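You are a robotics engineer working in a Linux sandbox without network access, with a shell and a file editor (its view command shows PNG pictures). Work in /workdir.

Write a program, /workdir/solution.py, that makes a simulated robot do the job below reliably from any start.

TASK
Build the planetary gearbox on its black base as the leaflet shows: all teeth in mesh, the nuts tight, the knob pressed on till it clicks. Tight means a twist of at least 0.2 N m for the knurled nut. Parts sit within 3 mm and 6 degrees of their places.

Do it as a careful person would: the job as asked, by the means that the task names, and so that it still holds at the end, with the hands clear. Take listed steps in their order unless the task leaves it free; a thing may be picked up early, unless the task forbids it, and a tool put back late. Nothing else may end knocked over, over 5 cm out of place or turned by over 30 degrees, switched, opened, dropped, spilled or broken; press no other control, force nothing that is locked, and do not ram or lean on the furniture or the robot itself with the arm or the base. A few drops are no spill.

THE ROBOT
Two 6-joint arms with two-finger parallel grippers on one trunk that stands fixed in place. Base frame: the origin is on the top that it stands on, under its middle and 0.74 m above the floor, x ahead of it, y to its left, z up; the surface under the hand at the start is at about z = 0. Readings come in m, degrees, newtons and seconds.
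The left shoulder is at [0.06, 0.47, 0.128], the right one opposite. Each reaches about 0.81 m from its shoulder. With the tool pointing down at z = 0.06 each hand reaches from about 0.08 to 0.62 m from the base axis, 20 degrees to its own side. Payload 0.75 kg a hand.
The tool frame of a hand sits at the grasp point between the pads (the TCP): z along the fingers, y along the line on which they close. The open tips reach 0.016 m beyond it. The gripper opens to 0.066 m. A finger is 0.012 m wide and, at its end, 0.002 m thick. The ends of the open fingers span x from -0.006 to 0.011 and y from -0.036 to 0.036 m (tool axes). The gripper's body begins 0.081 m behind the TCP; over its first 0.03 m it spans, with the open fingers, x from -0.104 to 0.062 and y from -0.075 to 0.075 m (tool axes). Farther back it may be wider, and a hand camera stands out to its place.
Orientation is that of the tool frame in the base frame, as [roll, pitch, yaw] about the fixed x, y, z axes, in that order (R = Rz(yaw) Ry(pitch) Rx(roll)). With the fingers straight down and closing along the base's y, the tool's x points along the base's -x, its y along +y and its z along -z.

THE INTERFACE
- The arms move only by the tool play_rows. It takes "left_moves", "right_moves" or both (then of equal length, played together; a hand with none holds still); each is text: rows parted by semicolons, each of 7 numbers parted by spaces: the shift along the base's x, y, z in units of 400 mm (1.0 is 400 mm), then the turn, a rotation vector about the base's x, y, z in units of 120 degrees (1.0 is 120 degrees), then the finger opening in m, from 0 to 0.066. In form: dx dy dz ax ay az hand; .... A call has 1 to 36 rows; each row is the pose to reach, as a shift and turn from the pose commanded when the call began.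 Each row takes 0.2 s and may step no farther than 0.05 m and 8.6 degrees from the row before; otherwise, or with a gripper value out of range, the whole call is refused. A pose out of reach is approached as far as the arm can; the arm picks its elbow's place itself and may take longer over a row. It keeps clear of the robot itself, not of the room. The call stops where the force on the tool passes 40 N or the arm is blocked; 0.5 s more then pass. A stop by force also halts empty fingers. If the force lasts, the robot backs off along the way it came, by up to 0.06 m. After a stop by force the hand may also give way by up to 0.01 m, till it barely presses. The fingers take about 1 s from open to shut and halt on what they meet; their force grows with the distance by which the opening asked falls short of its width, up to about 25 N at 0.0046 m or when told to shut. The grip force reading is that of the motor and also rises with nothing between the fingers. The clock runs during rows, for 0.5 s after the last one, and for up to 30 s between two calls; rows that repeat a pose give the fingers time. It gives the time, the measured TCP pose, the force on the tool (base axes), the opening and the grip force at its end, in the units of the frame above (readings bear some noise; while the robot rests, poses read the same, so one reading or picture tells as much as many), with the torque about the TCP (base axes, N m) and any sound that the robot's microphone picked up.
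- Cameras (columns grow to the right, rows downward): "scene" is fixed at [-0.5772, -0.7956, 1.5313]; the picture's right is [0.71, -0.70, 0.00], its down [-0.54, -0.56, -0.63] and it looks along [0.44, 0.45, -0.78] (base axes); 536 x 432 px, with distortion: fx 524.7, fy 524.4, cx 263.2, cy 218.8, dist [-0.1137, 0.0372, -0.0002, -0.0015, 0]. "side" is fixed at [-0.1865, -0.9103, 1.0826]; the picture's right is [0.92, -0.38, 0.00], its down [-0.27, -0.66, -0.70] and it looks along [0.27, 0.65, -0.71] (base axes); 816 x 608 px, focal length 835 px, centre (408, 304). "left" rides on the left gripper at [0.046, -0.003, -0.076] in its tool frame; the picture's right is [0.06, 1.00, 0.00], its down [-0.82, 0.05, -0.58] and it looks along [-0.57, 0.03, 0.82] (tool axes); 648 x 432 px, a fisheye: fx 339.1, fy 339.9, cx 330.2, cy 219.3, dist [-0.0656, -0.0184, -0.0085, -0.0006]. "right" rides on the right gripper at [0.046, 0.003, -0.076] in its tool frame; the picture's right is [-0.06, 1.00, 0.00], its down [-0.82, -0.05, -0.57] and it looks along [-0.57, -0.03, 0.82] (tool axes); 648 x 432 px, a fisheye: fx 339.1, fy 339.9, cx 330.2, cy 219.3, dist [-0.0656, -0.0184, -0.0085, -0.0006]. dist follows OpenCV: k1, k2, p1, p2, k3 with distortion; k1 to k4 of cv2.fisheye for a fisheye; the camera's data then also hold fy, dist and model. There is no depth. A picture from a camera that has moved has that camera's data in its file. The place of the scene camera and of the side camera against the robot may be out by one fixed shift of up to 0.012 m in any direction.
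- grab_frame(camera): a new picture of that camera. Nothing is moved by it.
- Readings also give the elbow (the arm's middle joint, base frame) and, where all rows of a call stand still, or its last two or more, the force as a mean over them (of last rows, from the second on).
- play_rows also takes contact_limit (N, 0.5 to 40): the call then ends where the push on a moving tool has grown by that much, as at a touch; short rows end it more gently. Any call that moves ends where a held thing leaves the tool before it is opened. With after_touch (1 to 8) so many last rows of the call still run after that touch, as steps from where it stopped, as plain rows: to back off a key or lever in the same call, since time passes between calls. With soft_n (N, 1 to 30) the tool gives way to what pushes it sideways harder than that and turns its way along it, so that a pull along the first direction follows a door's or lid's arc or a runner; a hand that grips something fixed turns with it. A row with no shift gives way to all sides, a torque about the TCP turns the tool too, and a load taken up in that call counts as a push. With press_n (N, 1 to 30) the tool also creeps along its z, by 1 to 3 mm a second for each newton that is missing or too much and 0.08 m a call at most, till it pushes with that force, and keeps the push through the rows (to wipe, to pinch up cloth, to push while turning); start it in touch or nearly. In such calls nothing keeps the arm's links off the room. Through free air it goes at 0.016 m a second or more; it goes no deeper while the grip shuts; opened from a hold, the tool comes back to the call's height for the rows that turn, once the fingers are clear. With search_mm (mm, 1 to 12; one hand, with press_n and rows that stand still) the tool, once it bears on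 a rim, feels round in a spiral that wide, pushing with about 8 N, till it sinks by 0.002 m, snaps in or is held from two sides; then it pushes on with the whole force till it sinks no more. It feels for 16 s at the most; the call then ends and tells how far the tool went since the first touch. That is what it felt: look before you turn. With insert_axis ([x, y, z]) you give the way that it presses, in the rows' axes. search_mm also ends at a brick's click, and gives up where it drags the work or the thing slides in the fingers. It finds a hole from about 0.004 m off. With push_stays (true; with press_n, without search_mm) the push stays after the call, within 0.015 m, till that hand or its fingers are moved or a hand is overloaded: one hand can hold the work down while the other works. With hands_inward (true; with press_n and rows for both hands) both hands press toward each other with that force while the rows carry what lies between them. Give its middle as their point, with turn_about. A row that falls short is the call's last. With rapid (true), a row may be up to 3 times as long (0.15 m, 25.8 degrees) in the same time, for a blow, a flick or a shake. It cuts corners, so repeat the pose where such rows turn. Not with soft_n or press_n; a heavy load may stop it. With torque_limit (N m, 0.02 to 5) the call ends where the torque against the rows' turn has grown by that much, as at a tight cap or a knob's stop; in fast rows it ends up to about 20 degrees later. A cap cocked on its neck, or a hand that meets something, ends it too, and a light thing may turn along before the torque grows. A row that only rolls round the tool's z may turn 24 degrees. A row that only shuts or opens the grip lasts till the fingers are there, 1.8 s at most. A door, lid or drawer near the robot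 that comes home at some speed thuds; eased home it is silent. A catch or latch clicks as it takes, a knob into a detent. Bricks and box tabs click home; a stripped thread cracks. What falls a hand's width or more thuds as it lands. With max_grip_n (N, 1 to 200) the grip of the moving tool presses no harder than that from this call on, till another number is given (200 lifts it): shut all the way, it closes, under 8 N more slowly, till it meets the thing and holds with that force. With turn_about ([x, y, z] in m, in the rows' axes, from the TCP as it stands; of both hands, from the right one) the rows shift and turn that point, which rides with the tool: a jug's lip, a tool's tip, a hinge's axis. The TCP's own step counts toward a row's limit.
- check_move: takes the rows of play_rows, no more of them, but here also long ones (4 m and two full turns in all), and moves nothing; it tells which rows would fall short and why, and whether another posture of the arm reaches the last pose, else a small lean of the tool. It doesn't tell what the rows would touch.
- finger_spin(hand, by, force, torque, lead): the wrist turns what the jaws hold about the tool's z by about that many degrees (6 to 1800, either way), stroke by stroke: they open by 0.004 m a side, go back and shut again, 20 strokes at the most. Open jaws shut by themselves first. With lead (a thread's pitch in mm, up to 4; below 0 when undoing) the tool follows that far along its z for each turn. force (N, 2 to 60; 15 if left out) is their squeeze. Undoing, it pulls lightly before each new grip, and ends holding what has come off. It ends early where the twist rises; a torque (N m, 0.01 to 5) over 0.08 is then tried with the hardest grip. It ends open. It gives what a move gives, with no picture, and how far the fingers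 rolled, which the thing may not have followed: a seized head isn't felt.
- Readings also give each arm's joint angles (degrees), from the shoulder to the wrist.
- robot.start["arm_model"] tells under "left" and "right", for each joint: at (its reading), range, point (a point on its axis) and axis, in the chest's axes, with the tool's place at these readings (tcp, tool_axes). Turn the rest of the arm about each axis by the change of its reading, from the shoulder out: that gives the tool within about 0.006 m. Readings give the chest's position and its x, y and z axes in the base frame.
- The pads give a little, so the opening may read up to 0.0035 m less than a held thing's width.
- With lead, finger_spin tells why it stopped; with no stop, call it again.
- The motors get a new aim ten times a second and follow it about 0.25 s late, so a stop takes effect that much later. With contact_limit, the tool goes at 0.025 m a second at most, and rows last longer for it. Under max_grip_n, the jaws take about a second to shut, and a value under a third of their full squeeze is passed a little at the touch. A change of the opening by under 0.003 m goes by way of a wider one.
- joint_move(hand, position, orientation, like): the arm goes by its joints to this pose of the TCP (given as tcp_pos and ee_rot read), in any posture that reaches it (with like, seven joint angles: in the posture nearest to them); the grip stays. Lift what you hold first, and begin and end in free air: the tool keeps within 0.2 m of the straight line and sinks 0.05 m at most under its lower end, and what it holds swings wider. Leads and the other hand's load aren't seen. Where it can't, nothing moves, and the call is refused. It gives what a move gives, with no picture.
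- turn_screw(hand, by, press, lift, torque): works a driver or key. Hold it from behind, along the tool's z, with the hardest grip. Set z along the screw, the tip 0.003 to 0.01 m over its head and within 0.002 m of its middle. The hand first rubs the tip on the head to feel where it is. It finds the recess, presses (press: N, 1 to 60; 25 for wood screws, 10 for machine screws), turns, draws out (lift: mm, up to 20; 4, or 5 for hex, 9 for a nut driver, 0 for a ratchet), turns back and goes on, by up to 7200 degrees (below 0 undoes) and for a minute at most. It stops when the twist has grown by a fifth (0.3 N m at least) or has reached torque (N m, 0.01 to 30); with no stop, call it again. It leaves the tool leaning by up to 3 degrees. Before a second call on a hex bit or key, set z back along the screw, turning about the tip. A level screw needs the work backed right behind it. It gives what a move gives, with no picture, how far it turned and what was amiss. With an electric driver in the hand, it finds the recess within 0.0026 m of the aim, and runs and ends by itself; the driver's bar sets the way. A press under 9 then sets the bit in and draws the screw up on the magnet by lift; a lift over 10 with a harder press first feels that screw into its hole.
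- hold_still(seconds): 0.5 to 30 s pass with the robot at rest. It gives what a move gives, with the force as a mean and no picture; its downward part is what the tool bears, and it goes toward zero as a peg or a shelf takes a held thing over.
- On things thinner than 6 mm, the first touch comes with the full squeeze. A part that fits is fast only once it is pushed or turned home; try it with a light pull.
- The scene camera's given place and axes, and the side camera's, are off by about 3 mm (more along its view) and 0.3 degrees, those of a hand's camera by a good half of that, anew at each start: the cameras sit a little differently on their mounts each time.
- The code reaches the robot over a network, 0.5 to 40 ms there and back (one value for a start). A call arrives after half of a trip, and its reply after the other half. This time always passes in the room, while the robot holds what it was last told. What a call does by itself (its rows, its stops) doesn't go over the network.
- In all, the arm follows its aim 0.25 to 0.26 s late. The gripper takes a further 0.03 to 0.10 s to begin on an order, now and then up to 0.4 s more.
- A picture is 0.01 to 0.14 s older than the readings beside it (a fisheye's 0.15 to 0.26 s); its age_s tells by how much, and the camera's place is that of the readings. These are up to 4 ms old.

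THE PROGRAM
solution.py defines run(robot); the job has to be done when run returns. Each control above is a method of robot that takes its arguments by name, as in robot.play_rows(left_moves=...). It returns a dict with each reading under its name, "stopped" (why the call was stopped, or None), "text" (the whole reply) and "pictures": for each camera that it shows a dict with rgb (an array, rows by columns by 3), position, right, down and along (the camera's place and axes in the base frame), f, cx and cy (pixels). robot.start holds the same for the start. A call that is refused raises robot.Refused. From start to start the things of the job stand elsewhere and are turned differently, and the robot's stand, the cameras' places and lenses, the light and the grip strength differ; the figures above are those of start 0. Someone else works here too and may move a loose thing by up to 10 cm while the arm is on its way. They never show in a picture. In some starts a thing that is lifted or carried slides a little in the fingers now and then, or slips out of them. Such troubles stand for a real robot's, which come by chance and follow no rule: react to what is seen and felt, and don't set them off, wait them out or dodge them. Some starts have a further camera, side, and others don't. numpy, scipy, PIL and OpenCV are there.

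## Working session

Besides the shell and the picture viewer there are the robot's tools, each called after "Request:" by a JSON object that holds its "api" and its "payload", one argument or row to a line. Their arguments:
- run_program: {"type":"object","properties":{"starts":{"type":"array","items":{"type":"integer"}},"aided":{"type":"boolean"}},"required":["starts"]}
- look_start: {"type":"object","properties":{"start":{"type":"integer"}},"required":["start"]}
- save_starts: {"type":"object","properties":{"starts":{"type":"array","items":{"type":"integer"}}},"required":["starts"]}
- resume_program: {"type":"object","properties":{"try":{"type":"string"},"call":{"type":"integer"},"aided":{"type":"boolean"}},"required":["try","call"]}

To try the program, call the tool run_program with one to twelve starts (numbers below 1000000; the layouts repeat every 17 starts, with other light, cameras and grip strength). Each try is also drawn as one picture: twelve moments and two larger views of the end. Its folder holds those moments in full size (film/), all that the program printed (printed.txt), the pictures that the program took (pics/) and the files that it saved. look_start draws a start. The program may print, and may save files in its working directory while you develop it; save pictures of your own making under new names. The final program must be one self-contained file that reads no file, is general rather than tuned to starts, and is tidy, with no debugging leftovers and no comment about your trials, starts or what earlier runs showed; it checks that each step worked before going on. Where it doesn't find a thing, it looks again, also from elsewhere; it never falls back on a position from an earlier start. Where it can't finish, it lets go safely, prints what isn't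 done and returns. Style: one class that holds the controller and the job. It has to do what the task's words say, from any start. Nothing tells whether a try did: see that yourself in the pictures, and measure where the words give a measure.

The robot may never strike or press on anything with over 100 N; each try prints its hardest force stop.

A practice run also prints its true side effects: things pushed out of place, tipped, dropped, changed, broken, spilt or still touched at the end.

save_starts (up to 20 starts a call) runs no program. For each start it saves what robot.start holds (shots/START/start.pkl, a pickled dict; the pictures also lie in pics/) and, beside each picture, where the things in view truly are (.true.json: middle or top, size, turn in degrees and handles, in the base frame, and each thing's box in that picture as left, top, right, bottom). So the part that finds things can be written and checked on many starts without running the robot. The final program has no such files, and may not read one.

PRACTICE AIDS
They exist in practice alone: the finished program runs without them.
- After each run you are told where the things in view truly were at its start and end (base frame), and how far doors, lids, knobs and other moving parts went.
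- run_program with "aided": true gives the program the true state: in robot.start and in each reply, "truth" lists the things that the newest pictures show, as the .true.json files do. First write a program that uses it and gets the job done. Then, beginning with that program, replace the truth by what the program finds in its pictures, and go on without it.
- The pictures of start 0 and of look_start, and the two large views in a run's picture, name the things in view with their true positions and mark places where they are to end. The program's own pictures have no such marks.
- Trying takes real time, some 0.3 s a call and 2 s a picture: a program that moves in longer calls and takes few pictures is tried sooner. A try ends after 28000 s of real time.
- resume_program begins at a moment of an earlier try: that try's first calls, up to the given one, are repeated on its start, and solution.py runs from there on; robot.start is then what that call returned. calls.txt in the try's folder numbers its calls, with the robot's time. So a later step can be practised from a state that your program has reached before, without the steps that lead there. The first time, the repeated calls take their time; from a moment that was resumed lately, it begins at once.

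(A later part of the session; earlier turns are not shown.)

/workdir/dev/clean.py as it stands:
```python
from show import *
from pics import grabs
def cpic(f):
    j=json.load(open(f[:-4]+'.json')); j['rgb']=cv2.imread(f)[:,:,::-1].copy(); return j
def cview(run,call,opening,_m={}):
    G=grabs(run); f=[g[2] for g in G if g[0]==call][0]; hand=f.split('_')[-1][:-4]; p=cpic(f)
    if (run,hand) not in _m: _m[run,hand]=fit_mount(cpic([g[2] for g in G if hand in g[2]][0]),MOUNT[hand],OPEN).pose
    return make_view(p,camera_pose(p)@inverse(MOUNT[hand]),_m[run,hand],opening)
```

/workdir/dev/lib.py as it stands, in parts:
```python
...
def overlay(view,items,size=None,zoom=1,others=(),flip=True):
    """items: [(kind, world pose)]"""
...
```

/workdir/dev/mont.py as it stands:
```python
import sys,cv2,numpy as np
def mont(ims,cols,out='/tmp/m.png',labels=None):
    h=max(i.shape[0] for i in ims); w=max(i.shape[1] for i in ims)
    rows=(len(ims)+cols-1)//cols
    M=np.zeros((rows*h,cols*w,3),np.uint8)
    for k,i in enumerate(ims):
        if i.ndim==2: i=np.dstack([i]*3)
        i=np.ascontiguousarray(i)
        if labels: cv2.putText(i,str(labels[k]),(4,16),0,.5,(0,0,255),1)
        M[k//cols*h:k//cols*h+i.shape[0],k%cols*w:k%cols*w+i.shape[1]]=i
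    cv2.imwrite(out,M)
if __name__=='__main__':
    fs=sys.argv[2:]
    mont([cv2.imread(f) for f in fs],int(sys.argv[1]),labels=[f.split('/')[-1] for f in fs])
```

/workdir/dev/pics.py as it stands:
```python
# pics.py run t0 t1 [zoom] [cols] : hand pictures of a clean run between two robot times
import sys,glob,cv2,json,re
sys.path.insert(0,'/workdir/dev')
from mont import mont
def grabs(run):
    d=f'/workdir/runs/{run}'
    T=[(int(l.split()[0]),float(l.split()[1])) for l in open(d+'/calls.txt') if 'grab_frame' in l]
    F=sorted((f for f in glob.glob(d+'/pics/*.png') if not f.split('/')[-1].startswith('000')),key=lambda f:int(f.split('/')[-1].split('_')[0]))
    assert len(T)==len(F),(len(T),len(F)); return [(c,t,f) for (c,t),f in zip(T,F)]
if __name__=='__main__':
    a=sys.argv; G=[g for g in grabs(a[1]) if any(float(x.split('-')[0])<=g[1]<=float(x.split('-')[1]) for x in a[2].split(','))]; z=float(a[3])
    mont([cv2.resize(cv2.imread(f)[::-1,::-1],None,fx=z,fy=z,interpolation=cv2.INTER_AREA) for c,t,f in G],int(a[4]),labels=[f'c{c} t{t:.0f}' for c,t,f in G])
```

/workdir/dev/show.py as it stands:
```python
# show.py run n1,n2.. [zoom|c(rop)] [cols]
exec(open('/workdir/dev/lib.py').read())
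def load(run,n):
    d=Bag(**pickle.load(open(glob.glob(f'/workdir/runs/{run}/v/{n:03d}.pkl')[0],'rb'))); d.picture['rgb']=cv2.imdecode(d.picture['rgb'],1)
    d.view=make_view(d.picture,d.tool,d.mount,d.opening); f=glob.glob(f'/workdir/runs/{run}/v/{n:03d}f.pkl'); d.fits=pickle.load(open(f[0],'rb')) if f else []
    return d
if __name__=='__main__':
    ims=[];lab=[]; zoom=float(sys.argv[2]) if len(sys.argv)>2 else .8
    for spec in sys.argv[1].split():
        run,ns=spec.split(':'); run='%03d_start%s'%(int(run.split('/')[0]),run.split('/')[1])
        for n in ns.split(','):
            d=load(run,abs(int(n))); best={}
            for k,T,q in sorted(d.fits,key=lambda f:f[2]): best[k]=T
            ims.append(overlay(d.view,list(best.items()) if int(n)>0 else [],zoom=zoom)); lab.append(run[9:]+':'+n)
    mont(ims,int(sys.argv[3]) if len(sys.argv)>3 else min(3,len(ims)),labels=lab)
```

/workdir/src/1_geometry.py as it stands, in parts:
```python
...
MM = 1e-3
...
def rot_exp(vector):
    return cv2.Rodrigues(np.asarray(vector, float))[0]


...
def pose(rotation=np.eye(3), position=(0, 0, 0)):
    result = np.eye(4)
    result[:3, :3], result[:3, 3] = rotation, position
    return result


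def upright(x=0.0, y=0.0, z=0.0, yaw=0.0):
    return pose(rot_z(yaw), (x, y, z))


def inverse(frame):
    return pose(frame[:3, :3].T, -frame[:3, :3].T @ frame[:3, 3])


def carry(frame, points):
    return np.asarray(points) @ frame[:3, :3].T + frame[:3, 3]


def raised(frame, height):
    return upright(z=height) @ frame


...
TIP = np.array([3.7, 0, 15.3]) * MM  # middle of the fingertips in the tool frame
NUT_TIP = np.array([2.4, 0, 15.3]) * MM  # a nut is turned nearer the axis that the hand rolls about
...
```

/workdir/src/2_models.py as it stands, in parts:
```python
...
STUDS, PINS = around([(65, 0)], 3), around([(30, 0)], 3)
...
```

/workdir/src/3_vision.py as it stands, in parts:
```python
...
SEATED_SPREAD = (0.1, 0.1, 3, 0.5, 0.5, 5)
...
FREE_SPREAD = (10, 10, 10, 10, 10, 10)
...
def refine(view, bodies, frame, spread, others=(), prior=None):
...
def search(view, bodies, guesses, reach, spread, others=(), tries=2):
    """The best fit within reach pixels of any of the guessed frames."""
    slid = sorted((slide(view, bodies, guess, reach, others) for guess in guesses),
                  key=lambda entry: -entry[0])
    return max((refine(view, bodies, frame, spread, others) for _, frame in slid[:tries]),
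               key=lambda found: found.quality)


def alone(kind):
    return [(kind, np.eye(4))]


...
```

Request:
{"api": "run_program", "payload": {
  "starts": [104,105,106,107,109,110,115,119,120,125]
}}

```text
start 104: the program ran to its end; ended at 1400 s after 988 calls; force stops 0; side effects: none; picture: runs/030_start104/film.png
truly, at the start (base frame, m): bronze bush middle [0.072, 0.092, 0.008], turned -2.0 degrees; output carrier middle [0.488, -0.011, 0.017], turned 7.0 degrees; middle carrier middle [0.241, 0.001, 0.019], turned 175.0 degrees; planet gear middle [0.367, 0.075, 0.008], turned -100.0 degrees; planet gear middle [0.441, 0.07, 0.008], turned 1.0 degrees; planet gear middle [0.28, 0.158, 0.008], turned 126.0 degrees; planet gear middle [0.381, -0.238, 0.008], turned 36.0 degrees; planet gear middle [0.217, -0.196, 0.008], turned 58.0 degrees; planet gear middle [0.293, -0.362, 0.008], turned 33.0 degrees; ring gear middle [0.449, 0.298, 0.012], turned -82.0 degrees; ring gear middle [0.52, -0.425, 0.012], turned -102.0 degrees; sun gear middle [0.463, -0.176, 0.026], turned -130.0 degrees; gearbox cover middle [0.47, 0.181, 0.009], turned 0.0 degrees; knurled nut middle [0.397, -0.341, 0.008], turned 164.0 degrees; knurled nut middle [0.469, -0.278, 0.008], turned 23.0 degrees; knurled nut middle [0.508, -0.1, 0.008], turned -144.0 degrees
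truly, at the end (base frame, m): bronze bush middle [0.348, -0.05, 0.024], turned -60.0 degrees; output carrier middle [0.351, -0.044, 0.035], turned 61.0 degrees; middle carrier middle [0.352, -0.056, 0.055], turned -56.0 degrees; planet gear middle [0.365, -0.075, 0.067], turned -114.0 degrees; planet gear middle [0.361, -0.023, 0.067], turned -53.0 degrees; planet gear middle [0.318, -0.052, 0.067], turned -23.0 degrees; planet gear middle [0.362, -0.024, 0.045], turned 43.0 degrees; planet gear middle [0.318, -0.051, 0.045], turned 132.0 degrees; planet gear middle [0.363, -0.076, 0.045], turned 133.0 degrees; ring gear middle [0.358, -0.05, 0.066], turned -90.0 degrees; ring gear middle [0.358, -0.05, 0.042], turned -90.0 degrees; sun gear middle [0.348, -0.05, 0.084], turned -134.0 degrees; gearbox cover middle [0.34, -0.036, 0.087], turned 30.0 degrees; knurled nut middle [0.316, -0.106, 0.092], turned 176.0 degrees; knurled nut middle [0.315, 0.006, 0.092], turned 51.0 degrees; knurled nut middle [0.413, -0.05, 0.092], turned -160.0 degrees
The gearbox is built.

start 105: the program ran to its end; ended at 1500 s after 1106 calls; force stops 0; side effects: none; picture: runs/030_start105/film.png
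truly, at the start (base frame, m): bronze bush middle [0.128, 0.3, 0.008], turned 14.0 degrees; output carrier middle [0.483, -0.023, 0.017], turned 127.0 degrees; middle carrier middle [0.091, -0.314, 0.019], turned -2.0 degrees; planet gear middle [0.494, 0.069, 0.008], turned -49.0 degrees; planet gear middle [0.2, 0.109, 0.008], turned 68.0 degrees; planet gear middle [0.292, 0.071, 0.008], turned -95.0 degrees; planet gear middle [0.394, -0.185, 0.008], turned -159.0 degrees; planet gear middle [0.241, -0.405, 0.008], turned -68.0 degrees; planet gear middle [0.235, -0.125, 0.008], turned 177.0 degrees; ring gear middle [0.337, 0.19, 0.012], turned -68.0 degrees; ring gear middle [0.425, -0.434, 0.012], turned -6.0 degrees; sun gear middle [0.155, -0.119, 0.026], turned -147.0 degrees; gearbox cover middle [0.467, 0.209, 0.009], turned 1.0 degrees; knurled nut middle [0.311, -0.197, 0.008], turned 50.0 degrees; knurled nut middle [0.368, -0.257, 0.008], turned -35.0 degrees; knurled nut middle [0.49, -0.115, 0.008], turned 113.0 degrees
truly, at the end (base frame, m): bronze bush middle [0.348, -0.05, 0.024], turned -119.0 degrees; output carrier middle [0.34, -0.049, 0.035], turned 178.0 degrees; middle carrier middle [0.351, -0.055, 0.055], turned -66.0 degrees; planet gear middle [0.318, -0.045, 0.067], turned 65.0 degrees; planet gear middle [0.366, -0.024, 0.066], turned 54.0 degrees; planet gear middle [0.36, -0.076, 0.067], turned -97.0 degrees; planet gear middle [0.364, -0.024, 0.045], turned -133.0 degrees; planet gear middle [0.362, -0.076, 0.045], turned 47.0 degrees; planet gear middle [0.318, -0.049, 0.045], turned -70.0 degrees; ring gear middle [0.343, -0.058, 0.066], turned 150.0 degrees; ring gear middle [0.343, -0.042, 0.042], turned 30.0 degrees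; sun gear middle [0.347, -0.05, 0.084], turned -163.0 degrees; gearbox cover middle [0.339, -0.064, 0.087], turned 150.0 degrees; knurled nut middle [0.316, -0.106, 0.092], turned 33.0 degrees; knurled nut middle [0.315, 0.006, 0.092], turned -27.0 degrees; knurled nut middle [0.413, -0.05, 0.092], turned 74.0 degrees
Trying again: the planet is not where it was.
The gearbox is built.

start 106: the program ran to its end; ended at 1729 s after 1193 calls; force stops 0; side effects: none; picture: runs/030_start106/film.png
truly, at the start (base frame, m): bronze bush middle [0.215, 0.042, 0.008], turned 32.0 degrees; output carrier middle [0.356, 0.075, 0.017], turned 175.0 degrees; middle carrier middle [0.326, -0.196, 0.019], turned 166.0 degrees; planet gear middle [0.131, 0.162, 0.008], turned 87.0 degrees; planet gear middle [0.187, 0.341, 0.008], turned -41.0 degrees; planet gear middle [0.228, 0.208, 0.008], turned 5.0 degrees; planet gear middle [0.096, -0.185, 0.008], turned -74.0 degrees; planet gear middle [0.164, -0.115, 0.008], turned 59.0 degrees; planet gear middle [0.14, -0.305, 0.008], turned 142.0 degrees; ring gear middle [0.47, 0.359, 0.012], turned -73.0 degrees; ring gear middle [0.505, -0.415, 0.012], turned 146.0 degrees; sun gear middle [0.5, -0.075, 0.026], turned 142.0 degrees; gearbox cover middle [0.395, 0.194, 0.009], turned 5.0 degrees; knurled nut middle [0.43, 0.054, 0.008], turned 124.0 degrees; knurled nut middle [0.456, -0.166, 0.008], turned 136.0 degrees; knurled nut middle [0.276, -0.309, 0.008], turned -101.0 degrees
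truly, at the end (base frame, m): bronze bush middle [0.348, -0.05, 0.024], turned -12.0 degrees; output carrier middle [0.352, -0.057, 0.035], turned -60.0 degrees; middle carrier middle [0.341, -0.05, 0.055], turned -179.0 degrees; planet gear middle [0.363, -0.023, 0.067], turned -138.0 degrees; planet gear middle [0.318, -0.051, 0.067], turned -169.0 degrees; planet gear middle [0.364, -0.076, 0.067], turned -47.0 degrees; planet gear middle [0.363, -0.076, 0.045], turned -46.0 degrees; planet gear middle [0.318, -0.05, 0.045], turned -15.0 degrees; planet gear middle [0.363, -0.024, 0.045], turned 135.0 degrees; ring gear middle [0.358, -0.05, 0.066], turned -90.0 degrees; ring gear middle [0.343, -0.059, 0.042], turned 150.0 degrees; sun gear middle [0.347, -0.05, 0.084], turned 156.0 degrees; gearbox cover middle [0.339, -0.064, 0.087], turned 150.0 degrees; knurled nut middle [0.413, -0.05, 0.092], turned -19.0 degrees; knurled nut middle [0.316, -0.106, 0.092], turned 137.0 degrees; knurled nut middle [0.315, 0.006, 0.092], turned -154.0 degrees
Trying again: the nut has moved.
Trying again: the nut is not between the fingers.
Trying again: the nut has moved.
Trying again: the nut has moved.
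The gearbox is built.

start 107: the program ran to its end; ended at 1732 s after 1206 calls; force stops 0; side effects: none; picture: runs/030_start107/film.png
truly, at the start (base frame, m): bronze bush middle [0.269, 0.159, 0.008], turned -174.0 degrees; output carrier middle [0.179, -0.131, 0.017], turned 25.0 degrees; middle carrier middle [0.432, -0.182, 0.019], turned 72.0 degrees; planet gear middle [0.238, 0.007, 0.008], turned 140.0 degrees; planet gear middle [0.465, -0.011, 0.008], turned 76.0 degrees; planet gear middle [0.185, 0.37, 0.008], turned 137.0 degrees; planet gear middle [0.099, -0.313, 0.008], turned 124.0 degrees; planet gear middle [0.094, -0.223, 0.008], turned 70.0 degrees; planet gear middle [0.323, -0.178, 0.008], turned 126.0 degrees; ring gear middle [0.47, 0.302, 0.012], turned -106.0 degrees; ring gear middle [0.407, -0.33, 0.012], turned -167.0 degrees; sun gear middle [0.263, -0.271, 0.026], turned -110.0 degrees; gearbox cover middle [0.433, 0.195, 0.009], turned 28.0 degrees; knurled nut middle [0.434, 0.075, 0.008], turned 93.0 degrees; knurled nut middle [0.528, -0.34, 0.008], turned 146.0 degrees; knurled nut middle [0.186, -0.208, 0.008], turned -5.0 degrees
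truly, at the end (base frame, m): bronze bush middle [0.348, -0.05, 0.024], turned 140.0 degrees; output carrier middle [0.352, -0.043, 0.035], turned 58.0 degrees; middle carrier middle [0.352, -0.043, 0.055], turned 52.0 degrees; planet gear middle [0.366, -0.026, 0.067], turned 180.0 degrees; planet gear middle [0.359, -0.077, 0.067], turned 89.0 degrees; planet gear middle [0.318, -0.045, 0.067], turned -29.0 degrees; planet gear middle [0.318, -0.049, 0.045], turned 51.0 degrees; planet gear middle [0.364, -0.024, 0.045], turned 48.0 degrees; planet gear middle [0.362, -0.076, 0.045], turned -162.0 degrees; ring gear middle [0.358, -0.05, 0.066], turned -90.0 degrees; ring gear middle [0.358, -0.05, 0.042], turned -90.0 degrees; sun gear middle [0.348, -0.049, 0.084], turned -90.0 degrees; gearbox cover middle [0.34, -0.036, 0.087], turned 30.0 degrees; knurled nut middle [0.316, -0.106, 0.092], turned 34.0 degrees; knurled nut middle [0.413, -0.05, 0.092], turned 156.0 degrees; knurled nut middle [0.315, 0.006, 0.092], turned -72.0 degrees
Trying again: the bush does not go in.
Trying again: the nut is not between the fingers.
The gearbox is built.

start 109: the program ran to its end; ended at 1657 s after 1211 calls; force stops 0; side effects: none; picture: runs/030_start109/film.png
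truly, at the start (base frame, m): bronze bush middle [0.477, -0.149, 0.008], turned -130.0 degrees; output carrier middle [0.337, 0.222, 0.017], turned -85.0 degrees; middle carrier middle [0.042, -0.237, 0.019], turned 138.0 degrees; planet gear middle [0.156, 0.338, 0.008], turned 132.0 degrees; planet gear middle [0.22, -0.038, 0.008], turned -98.0 degrees; planet gear middle [0.358, 0.344, 0.008], turned 56.0 degrees; planet gear middle [0.466, 0.061, 0.008], turned -128.0 degrees; planet gear middle [0.213, -0.184, 0.008], turned -133.0 degrees; planet gear middle [0.195, -0.098, 0.008], turned 55.0 degrees; ring gear middle [0.066, 0.188, 0.012], turned 80.0 degrees; ring gear middle [0.316, -0.322, 0.012], turned -174.0 degrees; sun gear middle [0.148, -0.014, 0.026], turned -114.0 degrees; gearbox cover middle [0.459, 0.178, 0.009], turned 1.0 degrees; knurled nut middle [0.366, -0.182, 0.008], turned -101.0 degrees; knurled nut middle [0.562, -0.328, 0.008], turned -120.0 degrees; knurled nut middle [0.48, -0.295, 0.008], turned 104.0 degrees
truly, at the end (base frame, m): bronze bush middle [0.348, -0.05, 0.024], turned -149.0 degrees; output carrier middle [0.351, -0.043, 0.035], turned 64.0 degrees; middle carrier middle [0.35, -0.043, 0.055], turned 73.0 degrees; planet gear middle [0.368, -0.072, 0.067], turned -11.0 degrees; planet gear middle [0.318, -0.052, 0.045], turned -172.0 degrees; planet gear middle [0.318, -0.057, 0.067], turned -101.0 degrees; planet gear middle [0.356, -0.022, 0.067], turned 169.0 degrees; planet gear middle [0.364, -0.075, 0.045], turned 128.0 degrees; planet gear middle [0.361, -0.023, 0.045], turned -112.0 degrees; ring gear middle [0.343, -0.058, 0.042], turned 150.0 degrees; ring gear middle [0.343, -0.058, 0.066],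 turned 150.0 degrees; sun gear middle [0.348, -0.05, 0.084], turned -128.0 degrees; gearbox cover middle [0.339, -0.064, 0.087], turned 150.0 degrees; knurled nut middle [0.413, -0.05, 0.092], turned -145.0 degrees; knurled nut middle [0.315, 0.006, 0.092], turned -132.0 degrees; knurled nut middle [0.315, -0.106, 0.092], turned 113.0 degrees
Trying again: the ring is not where it was.
Trying again: the nut does not go in.
The gearbox is built.

start 110: the program ran to its end; ended at 1891 s after 1323 calls; force stops 0; side effects: none; picture: runs/030_start110/film.png
truly, at the start (base frame, m): bronze bush middle [0.176, -0.014, 0.008], turned -45.0 degrees; output carrier middle [0.068, 0.156, 0.017], turned -41.0 degrees; middle carrier middle [0.357, -0.188, 0.019], turned -97.0 degrees; planet gear middle [0.209, 0.182, 0.008], turned -155.0 degrees; planet gear middle [0.287, 0.1, 0.008], turned 116.0 degrees; planet gear middle [0.189, 0.281, 0.008], turned 176.0 degrees; planet gear middle [0.203, -0.413, 0.008], turned -101.0 degrees; planet gear middle [0.076, -0.32, 0.008], turned 70.0 degrees; planet gear middle [0.191, -0.207, 0.008], turned -171.0 degrees; ring gear middle [0.392, 0.366, 0.012], turned -62.0 degrees; ring gear middle [0.377, -0.341, 0.012], turned -61.0 degrees; sun gear middle [0.273, -0.158, 0.026], turned -11.0 degrees; gearbox cover middle [0.462, 0.177, 0.009], turned 6.0 degrees; knurled nut middle [0.484, -0.043, 0.008], turned 131.0 degrees; knurled nut middle [0.484, 0.055, 0.008], turned 14.0 degrees; knurled nut middle [0.514, -0.305, 0.008], turned -31.0 degrees
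truly, at the end (base frame, m): bronze bush middle [0.348, -0.05, 0.024], turned -90.0 degrees; output carrier middle [0.341, -0.049, 0.035], turned 177.0 degrees; middle carrier middle [0.35, -0.057, 0.055], turned -74.0 degrees; planet gear middle [0.368, -0.028, 0.067], turned -49.0 degrees; planet gear middle [0.364, -0.024, 0.045], turned 112.0 degrees; planet gear middle [0.319, -0.043, 0.067], turned 41.0 degrees; planet gear middle [0.318, -0.048, 0.045], turned -130.0 degrees; planet gear middle [0.356, -0.079, 0.067], turned -77.0 degrees; planet gear middle [0.362, -0.077, 0.045], turned -98.0 degrees; ring gear middle [0.357, -0.05, 0.067], turned -90.0 degrees; ring gear middle [0.343, -0.041, 0.042], turned 30.0 degrees; sun gear middle [0.348, -0.05, 0.084], turned 7.0 degrees; gearbox cover middle [0.339, -0.036, 0.087], turned 30.0 degrees; knurled nut middle [0.484, -0.043, 0.008], turned 131.0 degrees; knurled nut middle [0.485, 0.034, 0.008], turned -94.0 degrees; knurled nut middle [0.315, 0.006, 0.092], turned 28.0 degrees
Stopped: a nut does not come tight.
Not fitted: nut, knob.

start 115: the program ran to its end; ended at 1443 s after 1044 calls; force stops 0; side effects: none; picture: runs/030_start115/film.png
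truly, at the start (base frame, m): bronze bush middle [0.286, 0.16, 0.008], turned 126.0 degrees; output carrier middle [0.404, 0.093, 0.017], turned -158.0 degrees; middle carrier middle [0.391, -0.199, 0.019], turned 99.0 degrees; planet gear middle [0.208, -0.003, 0.008], turned -15.0 degrees; planet gear middle [0.322, 0.055, 0.008], turned -9.0 degrees; planet gear middle [0.503, 0.119, 0.008], turned 8.0 degrees; planet gear middle [0.311, -0.27, 0.008], turned 172.0 degrees; planet gear middle [0.075, -0.23, 0.008], turned 0.0 degrees; planet gear middle [0.199, -0.357, 0.008], turned 27.0 degrees; ring gear middle [0.227, 0.382, 0.012], turned -143.0 degrees; ring gear middle [0.403, -0.451, 0.012], turned 130.0 degrees; sun gear middle [0.185, -0.454, 0.026], turned -42.0 degrees; gearbox cover middle [0.448, 0.23, 0.009], turned 6.0 degrees; knurled nut middle [0.461, -0.172, 0.008], turned 72.0 degrees; knurled nut middle [0.234, -0.244, 0.008], turned -80.0 degrees; knurled nut middle [0.263, -0.357, 0.008], turned -78.0 degrees
truly, at the end (base frame, m): bronze bush middle [0.348, -0.05, 0.024], turned 154.0 degrees; output carrier middle [0.352, -0.057, 0.035], turned -55.0 degrees; middle carrier middle [0.341, -0.048, 0.055], turned 168.0 degrees; planet gear middle [0.368, -0.028, 0.067], turned -21.0 degrees; planet gear middle [0.357, -0.078, 0.067], turned 8.0 degrees; planet gear middle [0.319, -0.044, 0.067], turned 38.0 degrees; planet gear middle [0.361, -0.023, 0.045], turned -175.0 degrees; planet gear middle [0.318, -0.053, 0.045], turned -84.0 degrees; planet gear middle [0.365, -0.075, 0.045], turned -84.0 degrees; ring gear middle [0.343, -0.058, 0.066], turned 150.0 degrees; ring gear middle [0.343, -0.059, 0.042], turned 150.0 degrees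; sun gear middle [0.348, -0.05, 0.084], turned 72.0 degrees; gearbox cover middle [0.34, -0.064, 0.087], turned 150.0 degrees; knurled nut middle [0.413, -0.05, 0.092], turned 163.0 degrees; knurled nut middle [0.315, 0.006, 0.092], turned 154.0 degrees; knurled nut middle [0.315, -0.106, 0.092], turned -127.0 degrees
Trying again: the nut does not go in.
The gearbox is built.

start 119: the program ran to its end; ended at 1542 s after 1104 calls; force stops 0; side effects: none; picture: runs/030_start119/film.png
truly, at the start (base frame, m): bronze bush middle [0.1, -0.136, 0.008], turned -148.0 degrees; output carrier middle [-0.082, 0.175, 0.017], turned 107.0 degrees; middle carrier middle [0.34, -0.013, 0.019], turned 155.0 degrees; planet gear middle [0.092, 0.154, 0.008], turned 130.0 degrees; planet gear middle [0.145, 0.258, 0.008], turned -30.0 degrees; planet gear middle [0.297, 0.131, 0.008], turned 176.0 degrees; planet gear middle [0.063, -0.074, 0.008], turned -2.0 degrees; planet gear middle [-0.015, -0.116, 0.008], turned -28.0 degrees; planet gear middle [0.22, -0.229, 0.008], turned 107.0 degrees; ring gear middle [0.221, 0.378, 0.012], turned -1.0 degrees; ring gear middle [0.215, -0.38, 0.012], turned -15.0 degrees; sun gear middle [0.404, -0.361, 0.026], turned 142.0 degrees; gearbox cover middle [0.295, 0.231, 0.009], turned -1.0 degrees; knurled nut middle [0.238, -0.171, 0.008], turned 25.0 degrees; knurled nut middle [0.225, 0.083, 0.008], turned 148.0 degrees; knurled nut middle [0.157, -0.159, 0.008], turned 2.0 degrees
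truly, at the end (base frame, m): bronze bush middle [0.198, -0.05, 0.024], turned -118.0 degrees; output carrier middle [0.191, -0.05, 0.035], turned -179.0 degrees; middle carrier middle [0.19, -0.05, 0.055], turned -176.0 degrees; planet gear middle [0.168, -0.052, 0.067], turned 67.0 degrees; planet gear middle [0.168, -0.051, 0.045], turned 43.0 degrees; planet gear middle [0.214, -0.076, 0.045], turned 164.0 degrees; planet gear middle [0.211, -0.023, 0.067], turned -53.0 degrees; planet gear middle [0.215, -0.075, 0.067], turned -113.0 degrees; planet gear middle [0.213, -0.024, 0.045], turned 102.0 degrees; ring gear middle [0.207, -0.05, 0.066], turned -90.0 degrees; ring gear middle [0.193, -0.042, 0.042], turned 30.0 degrees; sun gear middle [0.198, -0.05, 0.084], turned 136.0 degrees; gearbox cover middle [0.214, -0.05, 0.087], turned -90.0 degrees; knurled nut middle [0.166, -0.106, 0.092], turned 17.0 degrees; knurled nut middle [0.165, 0.006, 0.092], turned 13.0 degrees; knurled nut middle [0.263, -0.05, 0.092], turned -54.0 degrees
The gearbox is built.

start 120: the program ran to its end; ended at 1447 s after 1061 calls; force stops 0; side effects: none; picture: runs/030_start120/film.png
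truly, at the start (base frame, m): bronze bush middle [0.063, 0.25, 0.008], turned -175.0 degrees; output carrier middle [0.223, 0.077, 0.017], turned 79.0 degrees; middle carrier middle [0.387, -0.137, 0.019], turned -120.0 degrees; planet gear middle [0.478, 0.076, 0.008], turned -81.0 degrees; planet gear middle [0.136, 0.323, 0.008], turned 116.0 degrees; planet gear middle [0.209, 0.291, 0.008], turned -11.0 degrees; planet gear middle [0.512, -0.204, 0.008], turned -83.0 degrees; planet gear middle [0.172, -0.206, 0.008], turned 178.0 degrees; planet gear middle [0.17, -0.104, 0.008], turned 179.0 degrees; ring gear middle [0.488, 0.477, 0.012], turned 72.0 degrees; ring gear middle [0.326, -0.321, 0.012], turned 42.0 degrees; sun gear middle [0.177, -0.313, 0.026], turned -80.0 degrees; gearbox cover middle [0.332, 0.263, 0.009], turned -118.0 degrees; knurled nut middle [0.488, -0.075, 0.008], turned 30.0 degrees; knurled nut middle [0.493, -0.018, 0.008], turned 133.0 degrees; knurled nut middle [0.396, -0.062, 0.008], turned -169.0 degrees
truly, at the end (base frame, m): bronze bush middle [0.348, 0.05, 0.024], turned -106.0 degrees; output carrier middle [0.351, 0.057, 0.035], turned 59.0 degrees; middle carrier middle [0.351, 0.044, 0.055], turned -64.0 degrees; planet gear middle [0.365, 0.076, 0.067], turned 83.0 degrees; planet gear middle [0.317, 0.051, 0.045], turned 168.0 degrees; planet gear middle [0.363, 0.076, 0.045], turned -73.0 degrees; planet gear middle [0.318, 0.053, 0.067], turned -156.0 degrees; planet gear middle [0.361, 0.023, 0.067], turned -156.0 degrees; planet gear middle [0.362, 0.024, 0.045], turned -163.0 degrees; ring gear middle [0.343, 0.059, 0.042], turned 30.0 degrees; ring gear middle [0.343, 0.059, 0.066], turned 30.0 degrees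; sun gear middle [0.348, 0.05, 0.084], turned 103.0 degrees; gearbox cover middle [0.365, 0.05, 0.087], turned -90.0 degrees; knurled nut middle [0.413, 0.05, 0.092], turned 17.0 degrees; knurled nut middle [0.315, 0.106, 0.092], turned 159.0 degrees; knurled nut middle [0.315, -0.006, 0.092], turned 114.0 degrees
The gearbox is built.

start 125: the program ran to its end; ended at 1652 s after 1247 calls; force stops 0; side effects: none; picture: runs/030_start125/film.png
truly, at the start (base frame, m): bronze bush middle [0.431, 0.095, 0.008], turned 105.0 degrees; output carrier middle [0.159, 0.192, 0.017], turned -34.0 degrees; middle carrier middle [0.352, -0.132, 0.019], turned 87.0 degrees; planet gear middle [0.221, 0.047, 0.008], turned -110.0 degrees; planet gear middle [0.245, 0.112, 0.008], turned 27.0 degrees; planet gear middle [0.158, 0.362, 0.008], turned 17.0 degrees; planet gear middle [0.117, -0.184, 0.008], turned 54.0 degrees; planet gear middle [0.113, -0.1, 0.008], turned 168.0 degrees; planet gear middle [0.067, -0.298, 0.008], turned -29.0 degrees; ring gear middle [0.366, 0.454, 0.012], turned -50.0 degrees; ring gear middle [0.342, -0.288, 0.012], turned -82.0 degrees; sun gear middle [0.513, 0.015, 0.026], turned -11.0 degrees; gearbox cover middle [0.461, 0.234, 0.009], turned -9.0 degrees; knurled nut middle [0.204, -0.066, 0.008], turned 22.0 degrees; knurled nut middle [0.467, -0.05, 0.008], turned -88.0 degrees; knurled nut middle [0.501, -0.196, 0.008], turned 164.0 degrees
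truly, at the end (base frame, m): bronze bush middle [0.348, 0.0, 0.024], turned -93.0 degrees; output carrier middle [0.352, -0.007, 0.035], turned -63.0 degrees; middle carrier middle [0.35, -0.008, 0.055], turned -70.0 degrees; planet gear middle [0.364, 0.025, 0.045], turned -10.0 degrees; planet gear middle [0.318, 0.001, 0.045], turned -73.0 degrees; planet gear middle [0.367, 0.022, 0.067], turned 123.0 degrees; planet gear middle [0.362, -0.027, 0.045], turned -69.0 degrees; planet gear middle [0.318, 0.005, 0.067], turned -117.0 degrees; planet gear middle [0.359, -0.029, 0.067], turned -175.0 degrees; ring gear middle [0.358, 0.0, 0.066], turned -90.0 degrees; ring gear middle [0.358, 0.0, 0.042], turned -90.0 degrees; sun gear middle [0.348, 0.0, 0.084], turned -8.0 degrees; gearbox cover middle [0.34, 0.014, 0.087], turned 30.0 degrees; knurled nut middle [0.315, -0.056, 0.092], turned -32.0 degrees; knurled nut middle [0.413, 0.0, 0.092], turned -135.0 degrees; knurled nut middle [0.315, 0.056, 0.092], turned 110.0 degrees
The gearbox is built.
```

```bash
cd /workdir; python dev/pics.py 030_start110 1090-1290 0.4 6; grep -c . runs/030_start110/calls.txt
```

```text
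1323
```

View /tmp/m.png

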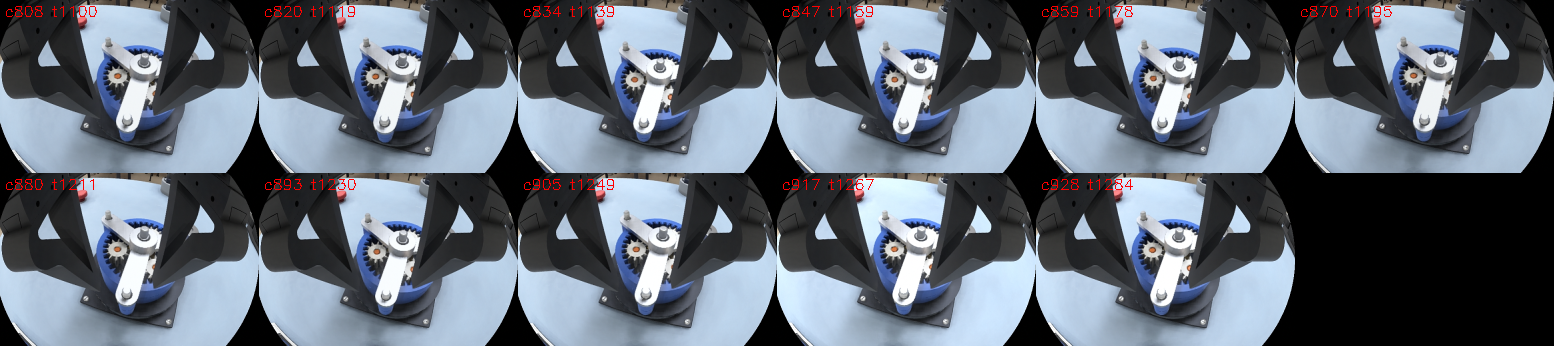

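```bash
cd /workdir && python dev/pics.py 030_start110 935-1030 0.6 4; awk '$2>935 && $2<1030 {printf "%s:%s:%s ", $1,$2,substr($4,1,1)}' runs/030_start110/calls.txt
```

```text
693:935.6:p 694:937.1:p 695:938.4:p 696:939.8:p 697:941.3:p 698:942.3:p 699:943.3:h 700:943.3:g 701:944.6:p 702:946.4:p 703:947.7:p 704:948.7:h 705:948.8:g 706:951.0:p 707:952.1:h 708:952.1:g 709:953.7:p 710:954.7:h 711:954.8:g 712:956.3:p 713:957.4:h 714:957.4:g 715:961.0:p 716:964.6:p 717:965.9:p 718:967.3:p 719:968.0:p 720:970.1:p 721:971.5:p 722:972.5:h 723:972.5:g 724:974.2:p 725:975.3:p 726:976.4:p 727:977.2:p 728:981.1:p 729:982.7:p 730:984.0:p 731:984.7:p 732:988.3:p 733:989.4:p 734:990.5:h 735:990.5:g 736:992.1:p 737:993.2:p 738:993.9:p 739:997.9:p 740:999.6:p 741:1001.0:p 742:1001.7:p 743:1005.2:p 744:1006.4:p 745:1007.4:h 746:1007.4:g 747:1009.0:p 748:1010.2:p 749:1011.3:p 750:1012.0:p 751:1016.0:p 752:1017.3:p 753:1018.6:p 754:1020.0:p 755:1020.7:p 756:1024.3:p 757:1025.4:p 758:1026.4:h 759:1026.5:g 760:1028.3:p 761:1029.4:p 
```

View /tmp/m.png

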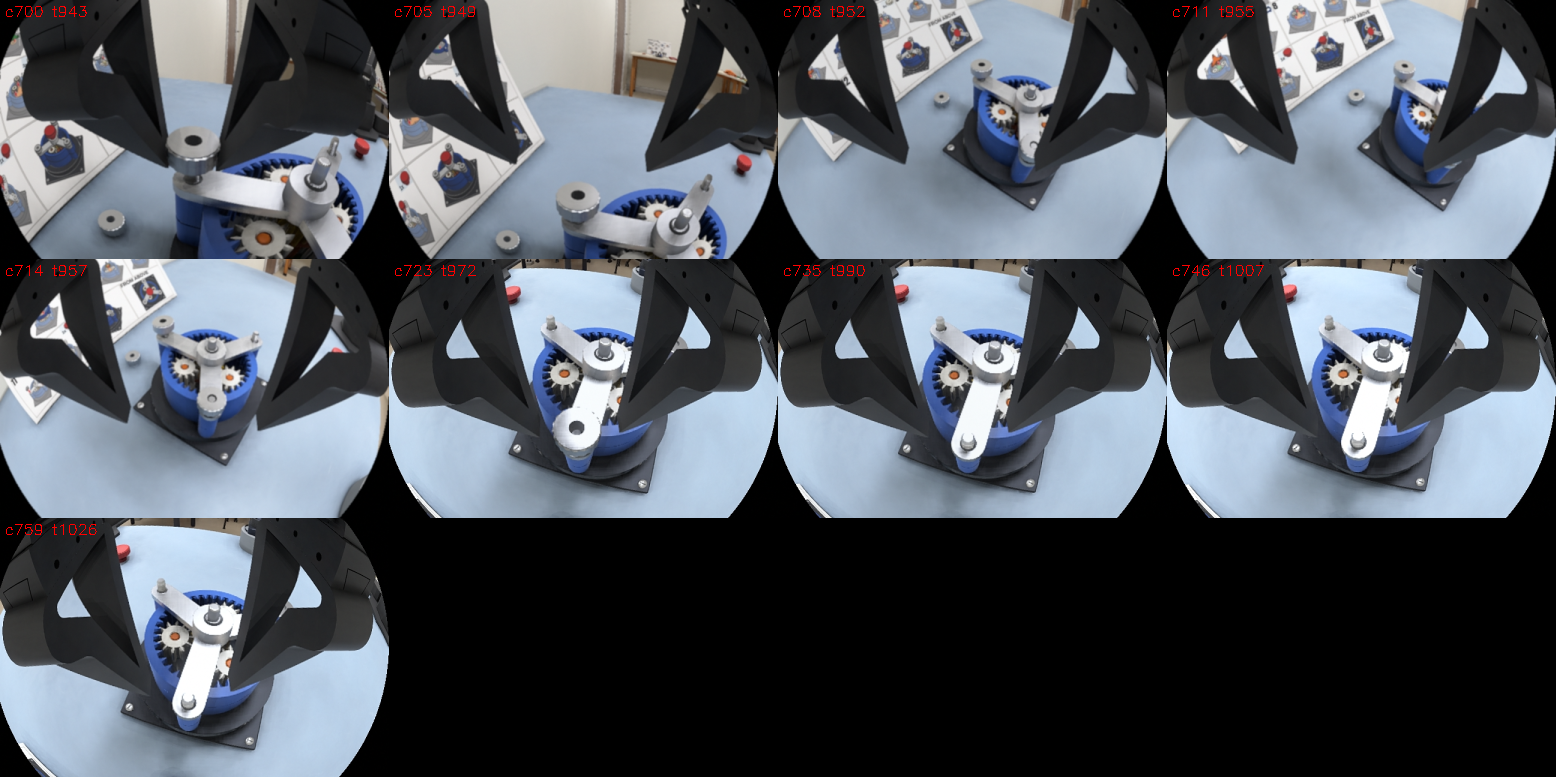

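```bash
cd /workdir/dev && awk '$2>770 && $2<935 {printf "%s:%.1f%s ", $1,$2-p,substr($4,1,1)} {p=$2}' ../runs/030_start110/calls.txt; cat > t_x.py <<'E'
from clean import *
run='030_start110'; ims=[]; lab=[]
stack=alone('base')+[('ring',upright(z=.03)),('ring',upright(z=.054)),('cover',upright(z=.078))]
for c,t,f in grabs(run):
    if not (780<t<830 or 900<t<975): continue
    v=cview(run,c,.04 if c in (723,) else .03)
    fb=search(v,stack,[pose(rot_exp(rad([a,b,g])),(.348,-.05,z*MM)) for a in (-3,0,3) for b in (-3,0,3) for g in (-3,0,3) for z in (-8,0,8,16)],60,FREE_SPREAD,tries=6); fb=refine(v,stack,fb.pose,FREE_SPREAD)
    st=min(STUDS*MM,key=lambda s:norm(carry(fb.pose,np.r_[s,.1])-carry(v.tool,TIP)))
    seat=fb.pose@upright(*st,.084)
    n=search(v,alone('nut'),[seat@pose(rot_exp(rad([a,b,0])),(0,0,z*MM)) for a in (-8,0,8) for b in (-8,0,8) for z in (0,4,8,12,16,25)],10,(5,5,2,8,8,.1),tries=6)
    o=inverse(seat)@n.pose; T=inverse(seat)@v.tool
    s=max((refine(v,alone('nut'),raised(seat,z*MM),SEATED_SPREAD) for z in (0,4,8,12,16)),key=lambda f:f.quality)
    print(c,t,f[-9:],'%.2f'%fb.quality,'free %.2f'%n.quality,o[:3,3]*1e3,deg(o[:2,2]),'seated %.2f'%s.quality,((inverse(seat)@s.pose)[2,3]*1e3).round(1),'tip',carry(T,NUT_TIP)*1e3,deg(T[:2,2]))
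    ims.append(overlay(v,[('nut',s.pose)],size=260)); lab.append(str(c))
mont(ims,6,labels=lab)
E
python t_x.py
```

```text
584:3.5p 585:1.1h 586:0.0g 587:1.6p 588:1.1p 589:1.1p 590:0.8p 591:3.9p 592:1.2p 593:1.3p 594:0.9p 595:3.6p 596:1.0h 597:0.0g 598:1.6p 599:1.1p 600:0.9p 601:3.7p 602:1.1p 603:1.6p 604:0.7p 605:3.6p 606:1.1h 607:0.0g 608:1.6p 609:0.7p 610:3.9p 611:1.2p 612:1.5p 613:0.8p 614:3.5p 615:1.1p 616:1.1h 617:0.0g 618:1.5p 619:0.8p 620:9.3p 621:1.1p 622:1.4p 623:0.7p 624:3.8p 625:1.0h 626:0.0g 627:1.6p 628:0.7p 629:7.4p 630:1.1p 631:1.5p 632:0.8p 633:3.5p 634:1.2p 635:1.0h 636:0.0g 637:1.6p 638:0.7p 639:6.4p 640:1.1p 641:1.5p 642:0.8p 643:1.9p 644:1.4p 645:1.3p 646:1.0h 647:0.1g 648:1.6p 649:0.7p 650:4.6p 651:1.2p 652:1.5p 653:0.7p 654:1.2p 655:1.0h 656:0.1g 657:1.8p 658:0.7p 659:3.9p 660:1.2p 661:1.7p 662:1.4p 663:1.0h 664:0.0g 665:2.7p 666:1.5p 667:1.2p 668:1.0h 669:0.0g 670:2.0p 671:1.0h 672:0.1g 673:1.1p 674:1.2p 675:1.1p 676:1.1p 677:1.9p 678:1.9p 679:1.1h 680:0.0g 681:2.4p 682:1.1h 683:0.0g 684:1.8p 685:1.4p 686:1.0h 687:0.0g 688:1.7p 689:1.1p 690:1.2p 691:1.7p 692:1.1p 597 789.7 _left.png 0.45 free 0.55 [ 0.52 -0.01  3.2 ] [-0.31  2.52] seated 0.53 3.5 tip [-0.31 -1.97 29.63] [-0.23  0.01]
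607 805.1 _left.png 0.46 free 0.54 [ 0.65 -0.09  2.34] [-0.96  2.02] seated 0.53 2.3 tip [-1.41  0.49 26.13] [-0.44  0.96]
617 820.5 _left.png 0.48 free 0.53 [ 0.61 -0.02  1.01] [-0.95  2.04] seated 0.51 1.3 tip [ 1.31  1.12 24.87] [-0.2   0.69]
664 901.0 _left.png 0.45 free 0.54 [-0.3   1.78  0.65] [ 2.23 -5.37] seated 0.54 0.3 tip [ 1.1  -0.2  47.75] [-1.08  0.09]
669 907.4 _left.png 0.48 free 0.00 [0. 0. 0.] [-7.95  7.95] seated 0.00 0.0 tip [ 73.59 102.91 -45.5 ] [ 16.29 -18.95]
672 910.5 _left.png 0.61 free 0.00 [0. 0. 0.] [-7.95  7.95] seated 0.00 0.0 tip [ 71.48 112.28 -71.93] [ 16.75 -15.36]
680 919.9 _left.png 0.49 free 0.00 [0. 0. 0.] [-7.95  7.95] seated 0.00 0.0 tip [ 70.79  98.28 -42.84] [ 15.39 -17.91]
683 923.4 _left.png 0.49 free 0.17 [ 1.46 -0.38 19.68] [ 7.11 -4.05] seated 0.11 -0.9 tip [ 3.98 -0.95 46.77] [  5.8  -22.22]
687 927.6 _left.png 0.47 free 0.49 [ 0.76 -1.58 28.86] [-3.75  0.37] seated 0.13 17.4 tip [-0.28 -1.1  35.54] [  6.64 -26.86]
700 943.3 _left.png 0.43 free 0.50 [ 1.43 -3.18  6.66] [-2.7  8.8] seated 0.38 7.3 tip [ 0.48 -0.24 13.01] [  7.67 -26.66]
705 948.8 _left.png 0.49 free 0.48 [ 1.69 -2.58  3.96] [-0.54  1.77] seated 0.39 6.1 tip [-0.04 -0.3  49.06] [  7.26 -26.76]
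708 952.1 _left.png 0.42 free 0.17 [-5.68  0.53  0.21] [-11.07   7.19] seated 0.00 0.0 tip [18.82 66.7  75.44] [ 1.02 -0.09]
711 954.8 _left.png 0.43 free 0.26 [4.15 8.79 8.28] [-1.05 10.33] seated 0.13 -0.7 tip [46.6  88.22 77.81] [-0.36 -0.05]
714 957.4 _left.png 0.43 free 0.54 [ 0.67 -1.99 -1.6 ] [-1.35  2.63] seated 0.53 0.3 tip [-11.09  47.82  73.09] [-0.14 -0.42]
723 972.5 right.png 0.49 free 0.57 [ 0.16 -0.95  2.14] [-4.89 -0.13] seated 0.48 4.2 tip [-0.57  0.65 24.65] [-0.73 -0.16]
```

View /tmp/m.png

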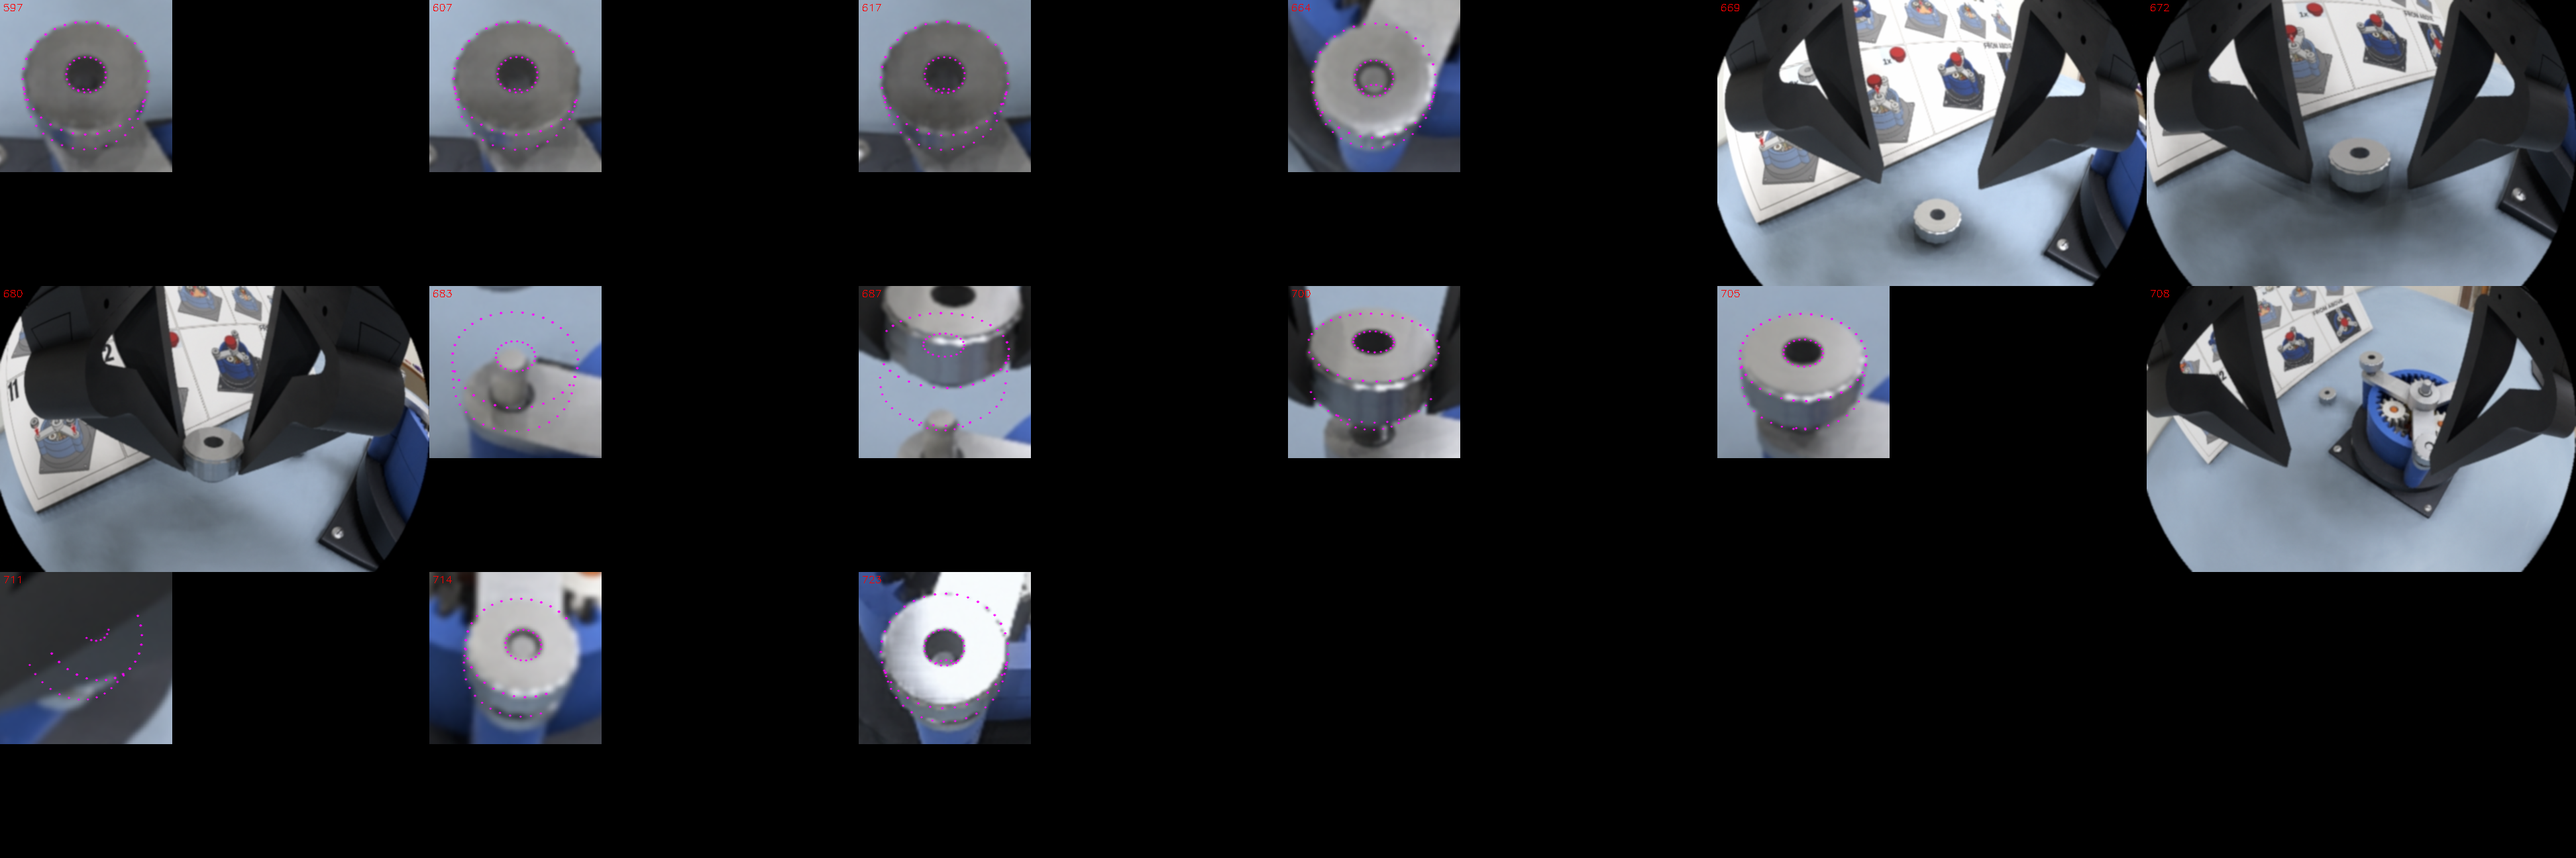

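```bash
cd /workdir && cat > solution.py <<'E'
def run(robot):
    print(robot.start["text"][:1500])
    print([ (x['name'],x['centre'],x['tilt']) for x in robot.start.get("truth") or [] if 'nut' in x['name']])
    r=robot.grab_frame(camera="right")
    print([ (x['name'],x['centre'],x['tilt']) for x in r.get("truth") or [] if 'nut' in x['name']])
    r=robot.grab_frame(camera="scene")
    print([ (x['name'],x['centre'],x['tilt']) for x in r.get("truth") or [] if 'nut' in x['name']])
E
```

```text
(no output)
```

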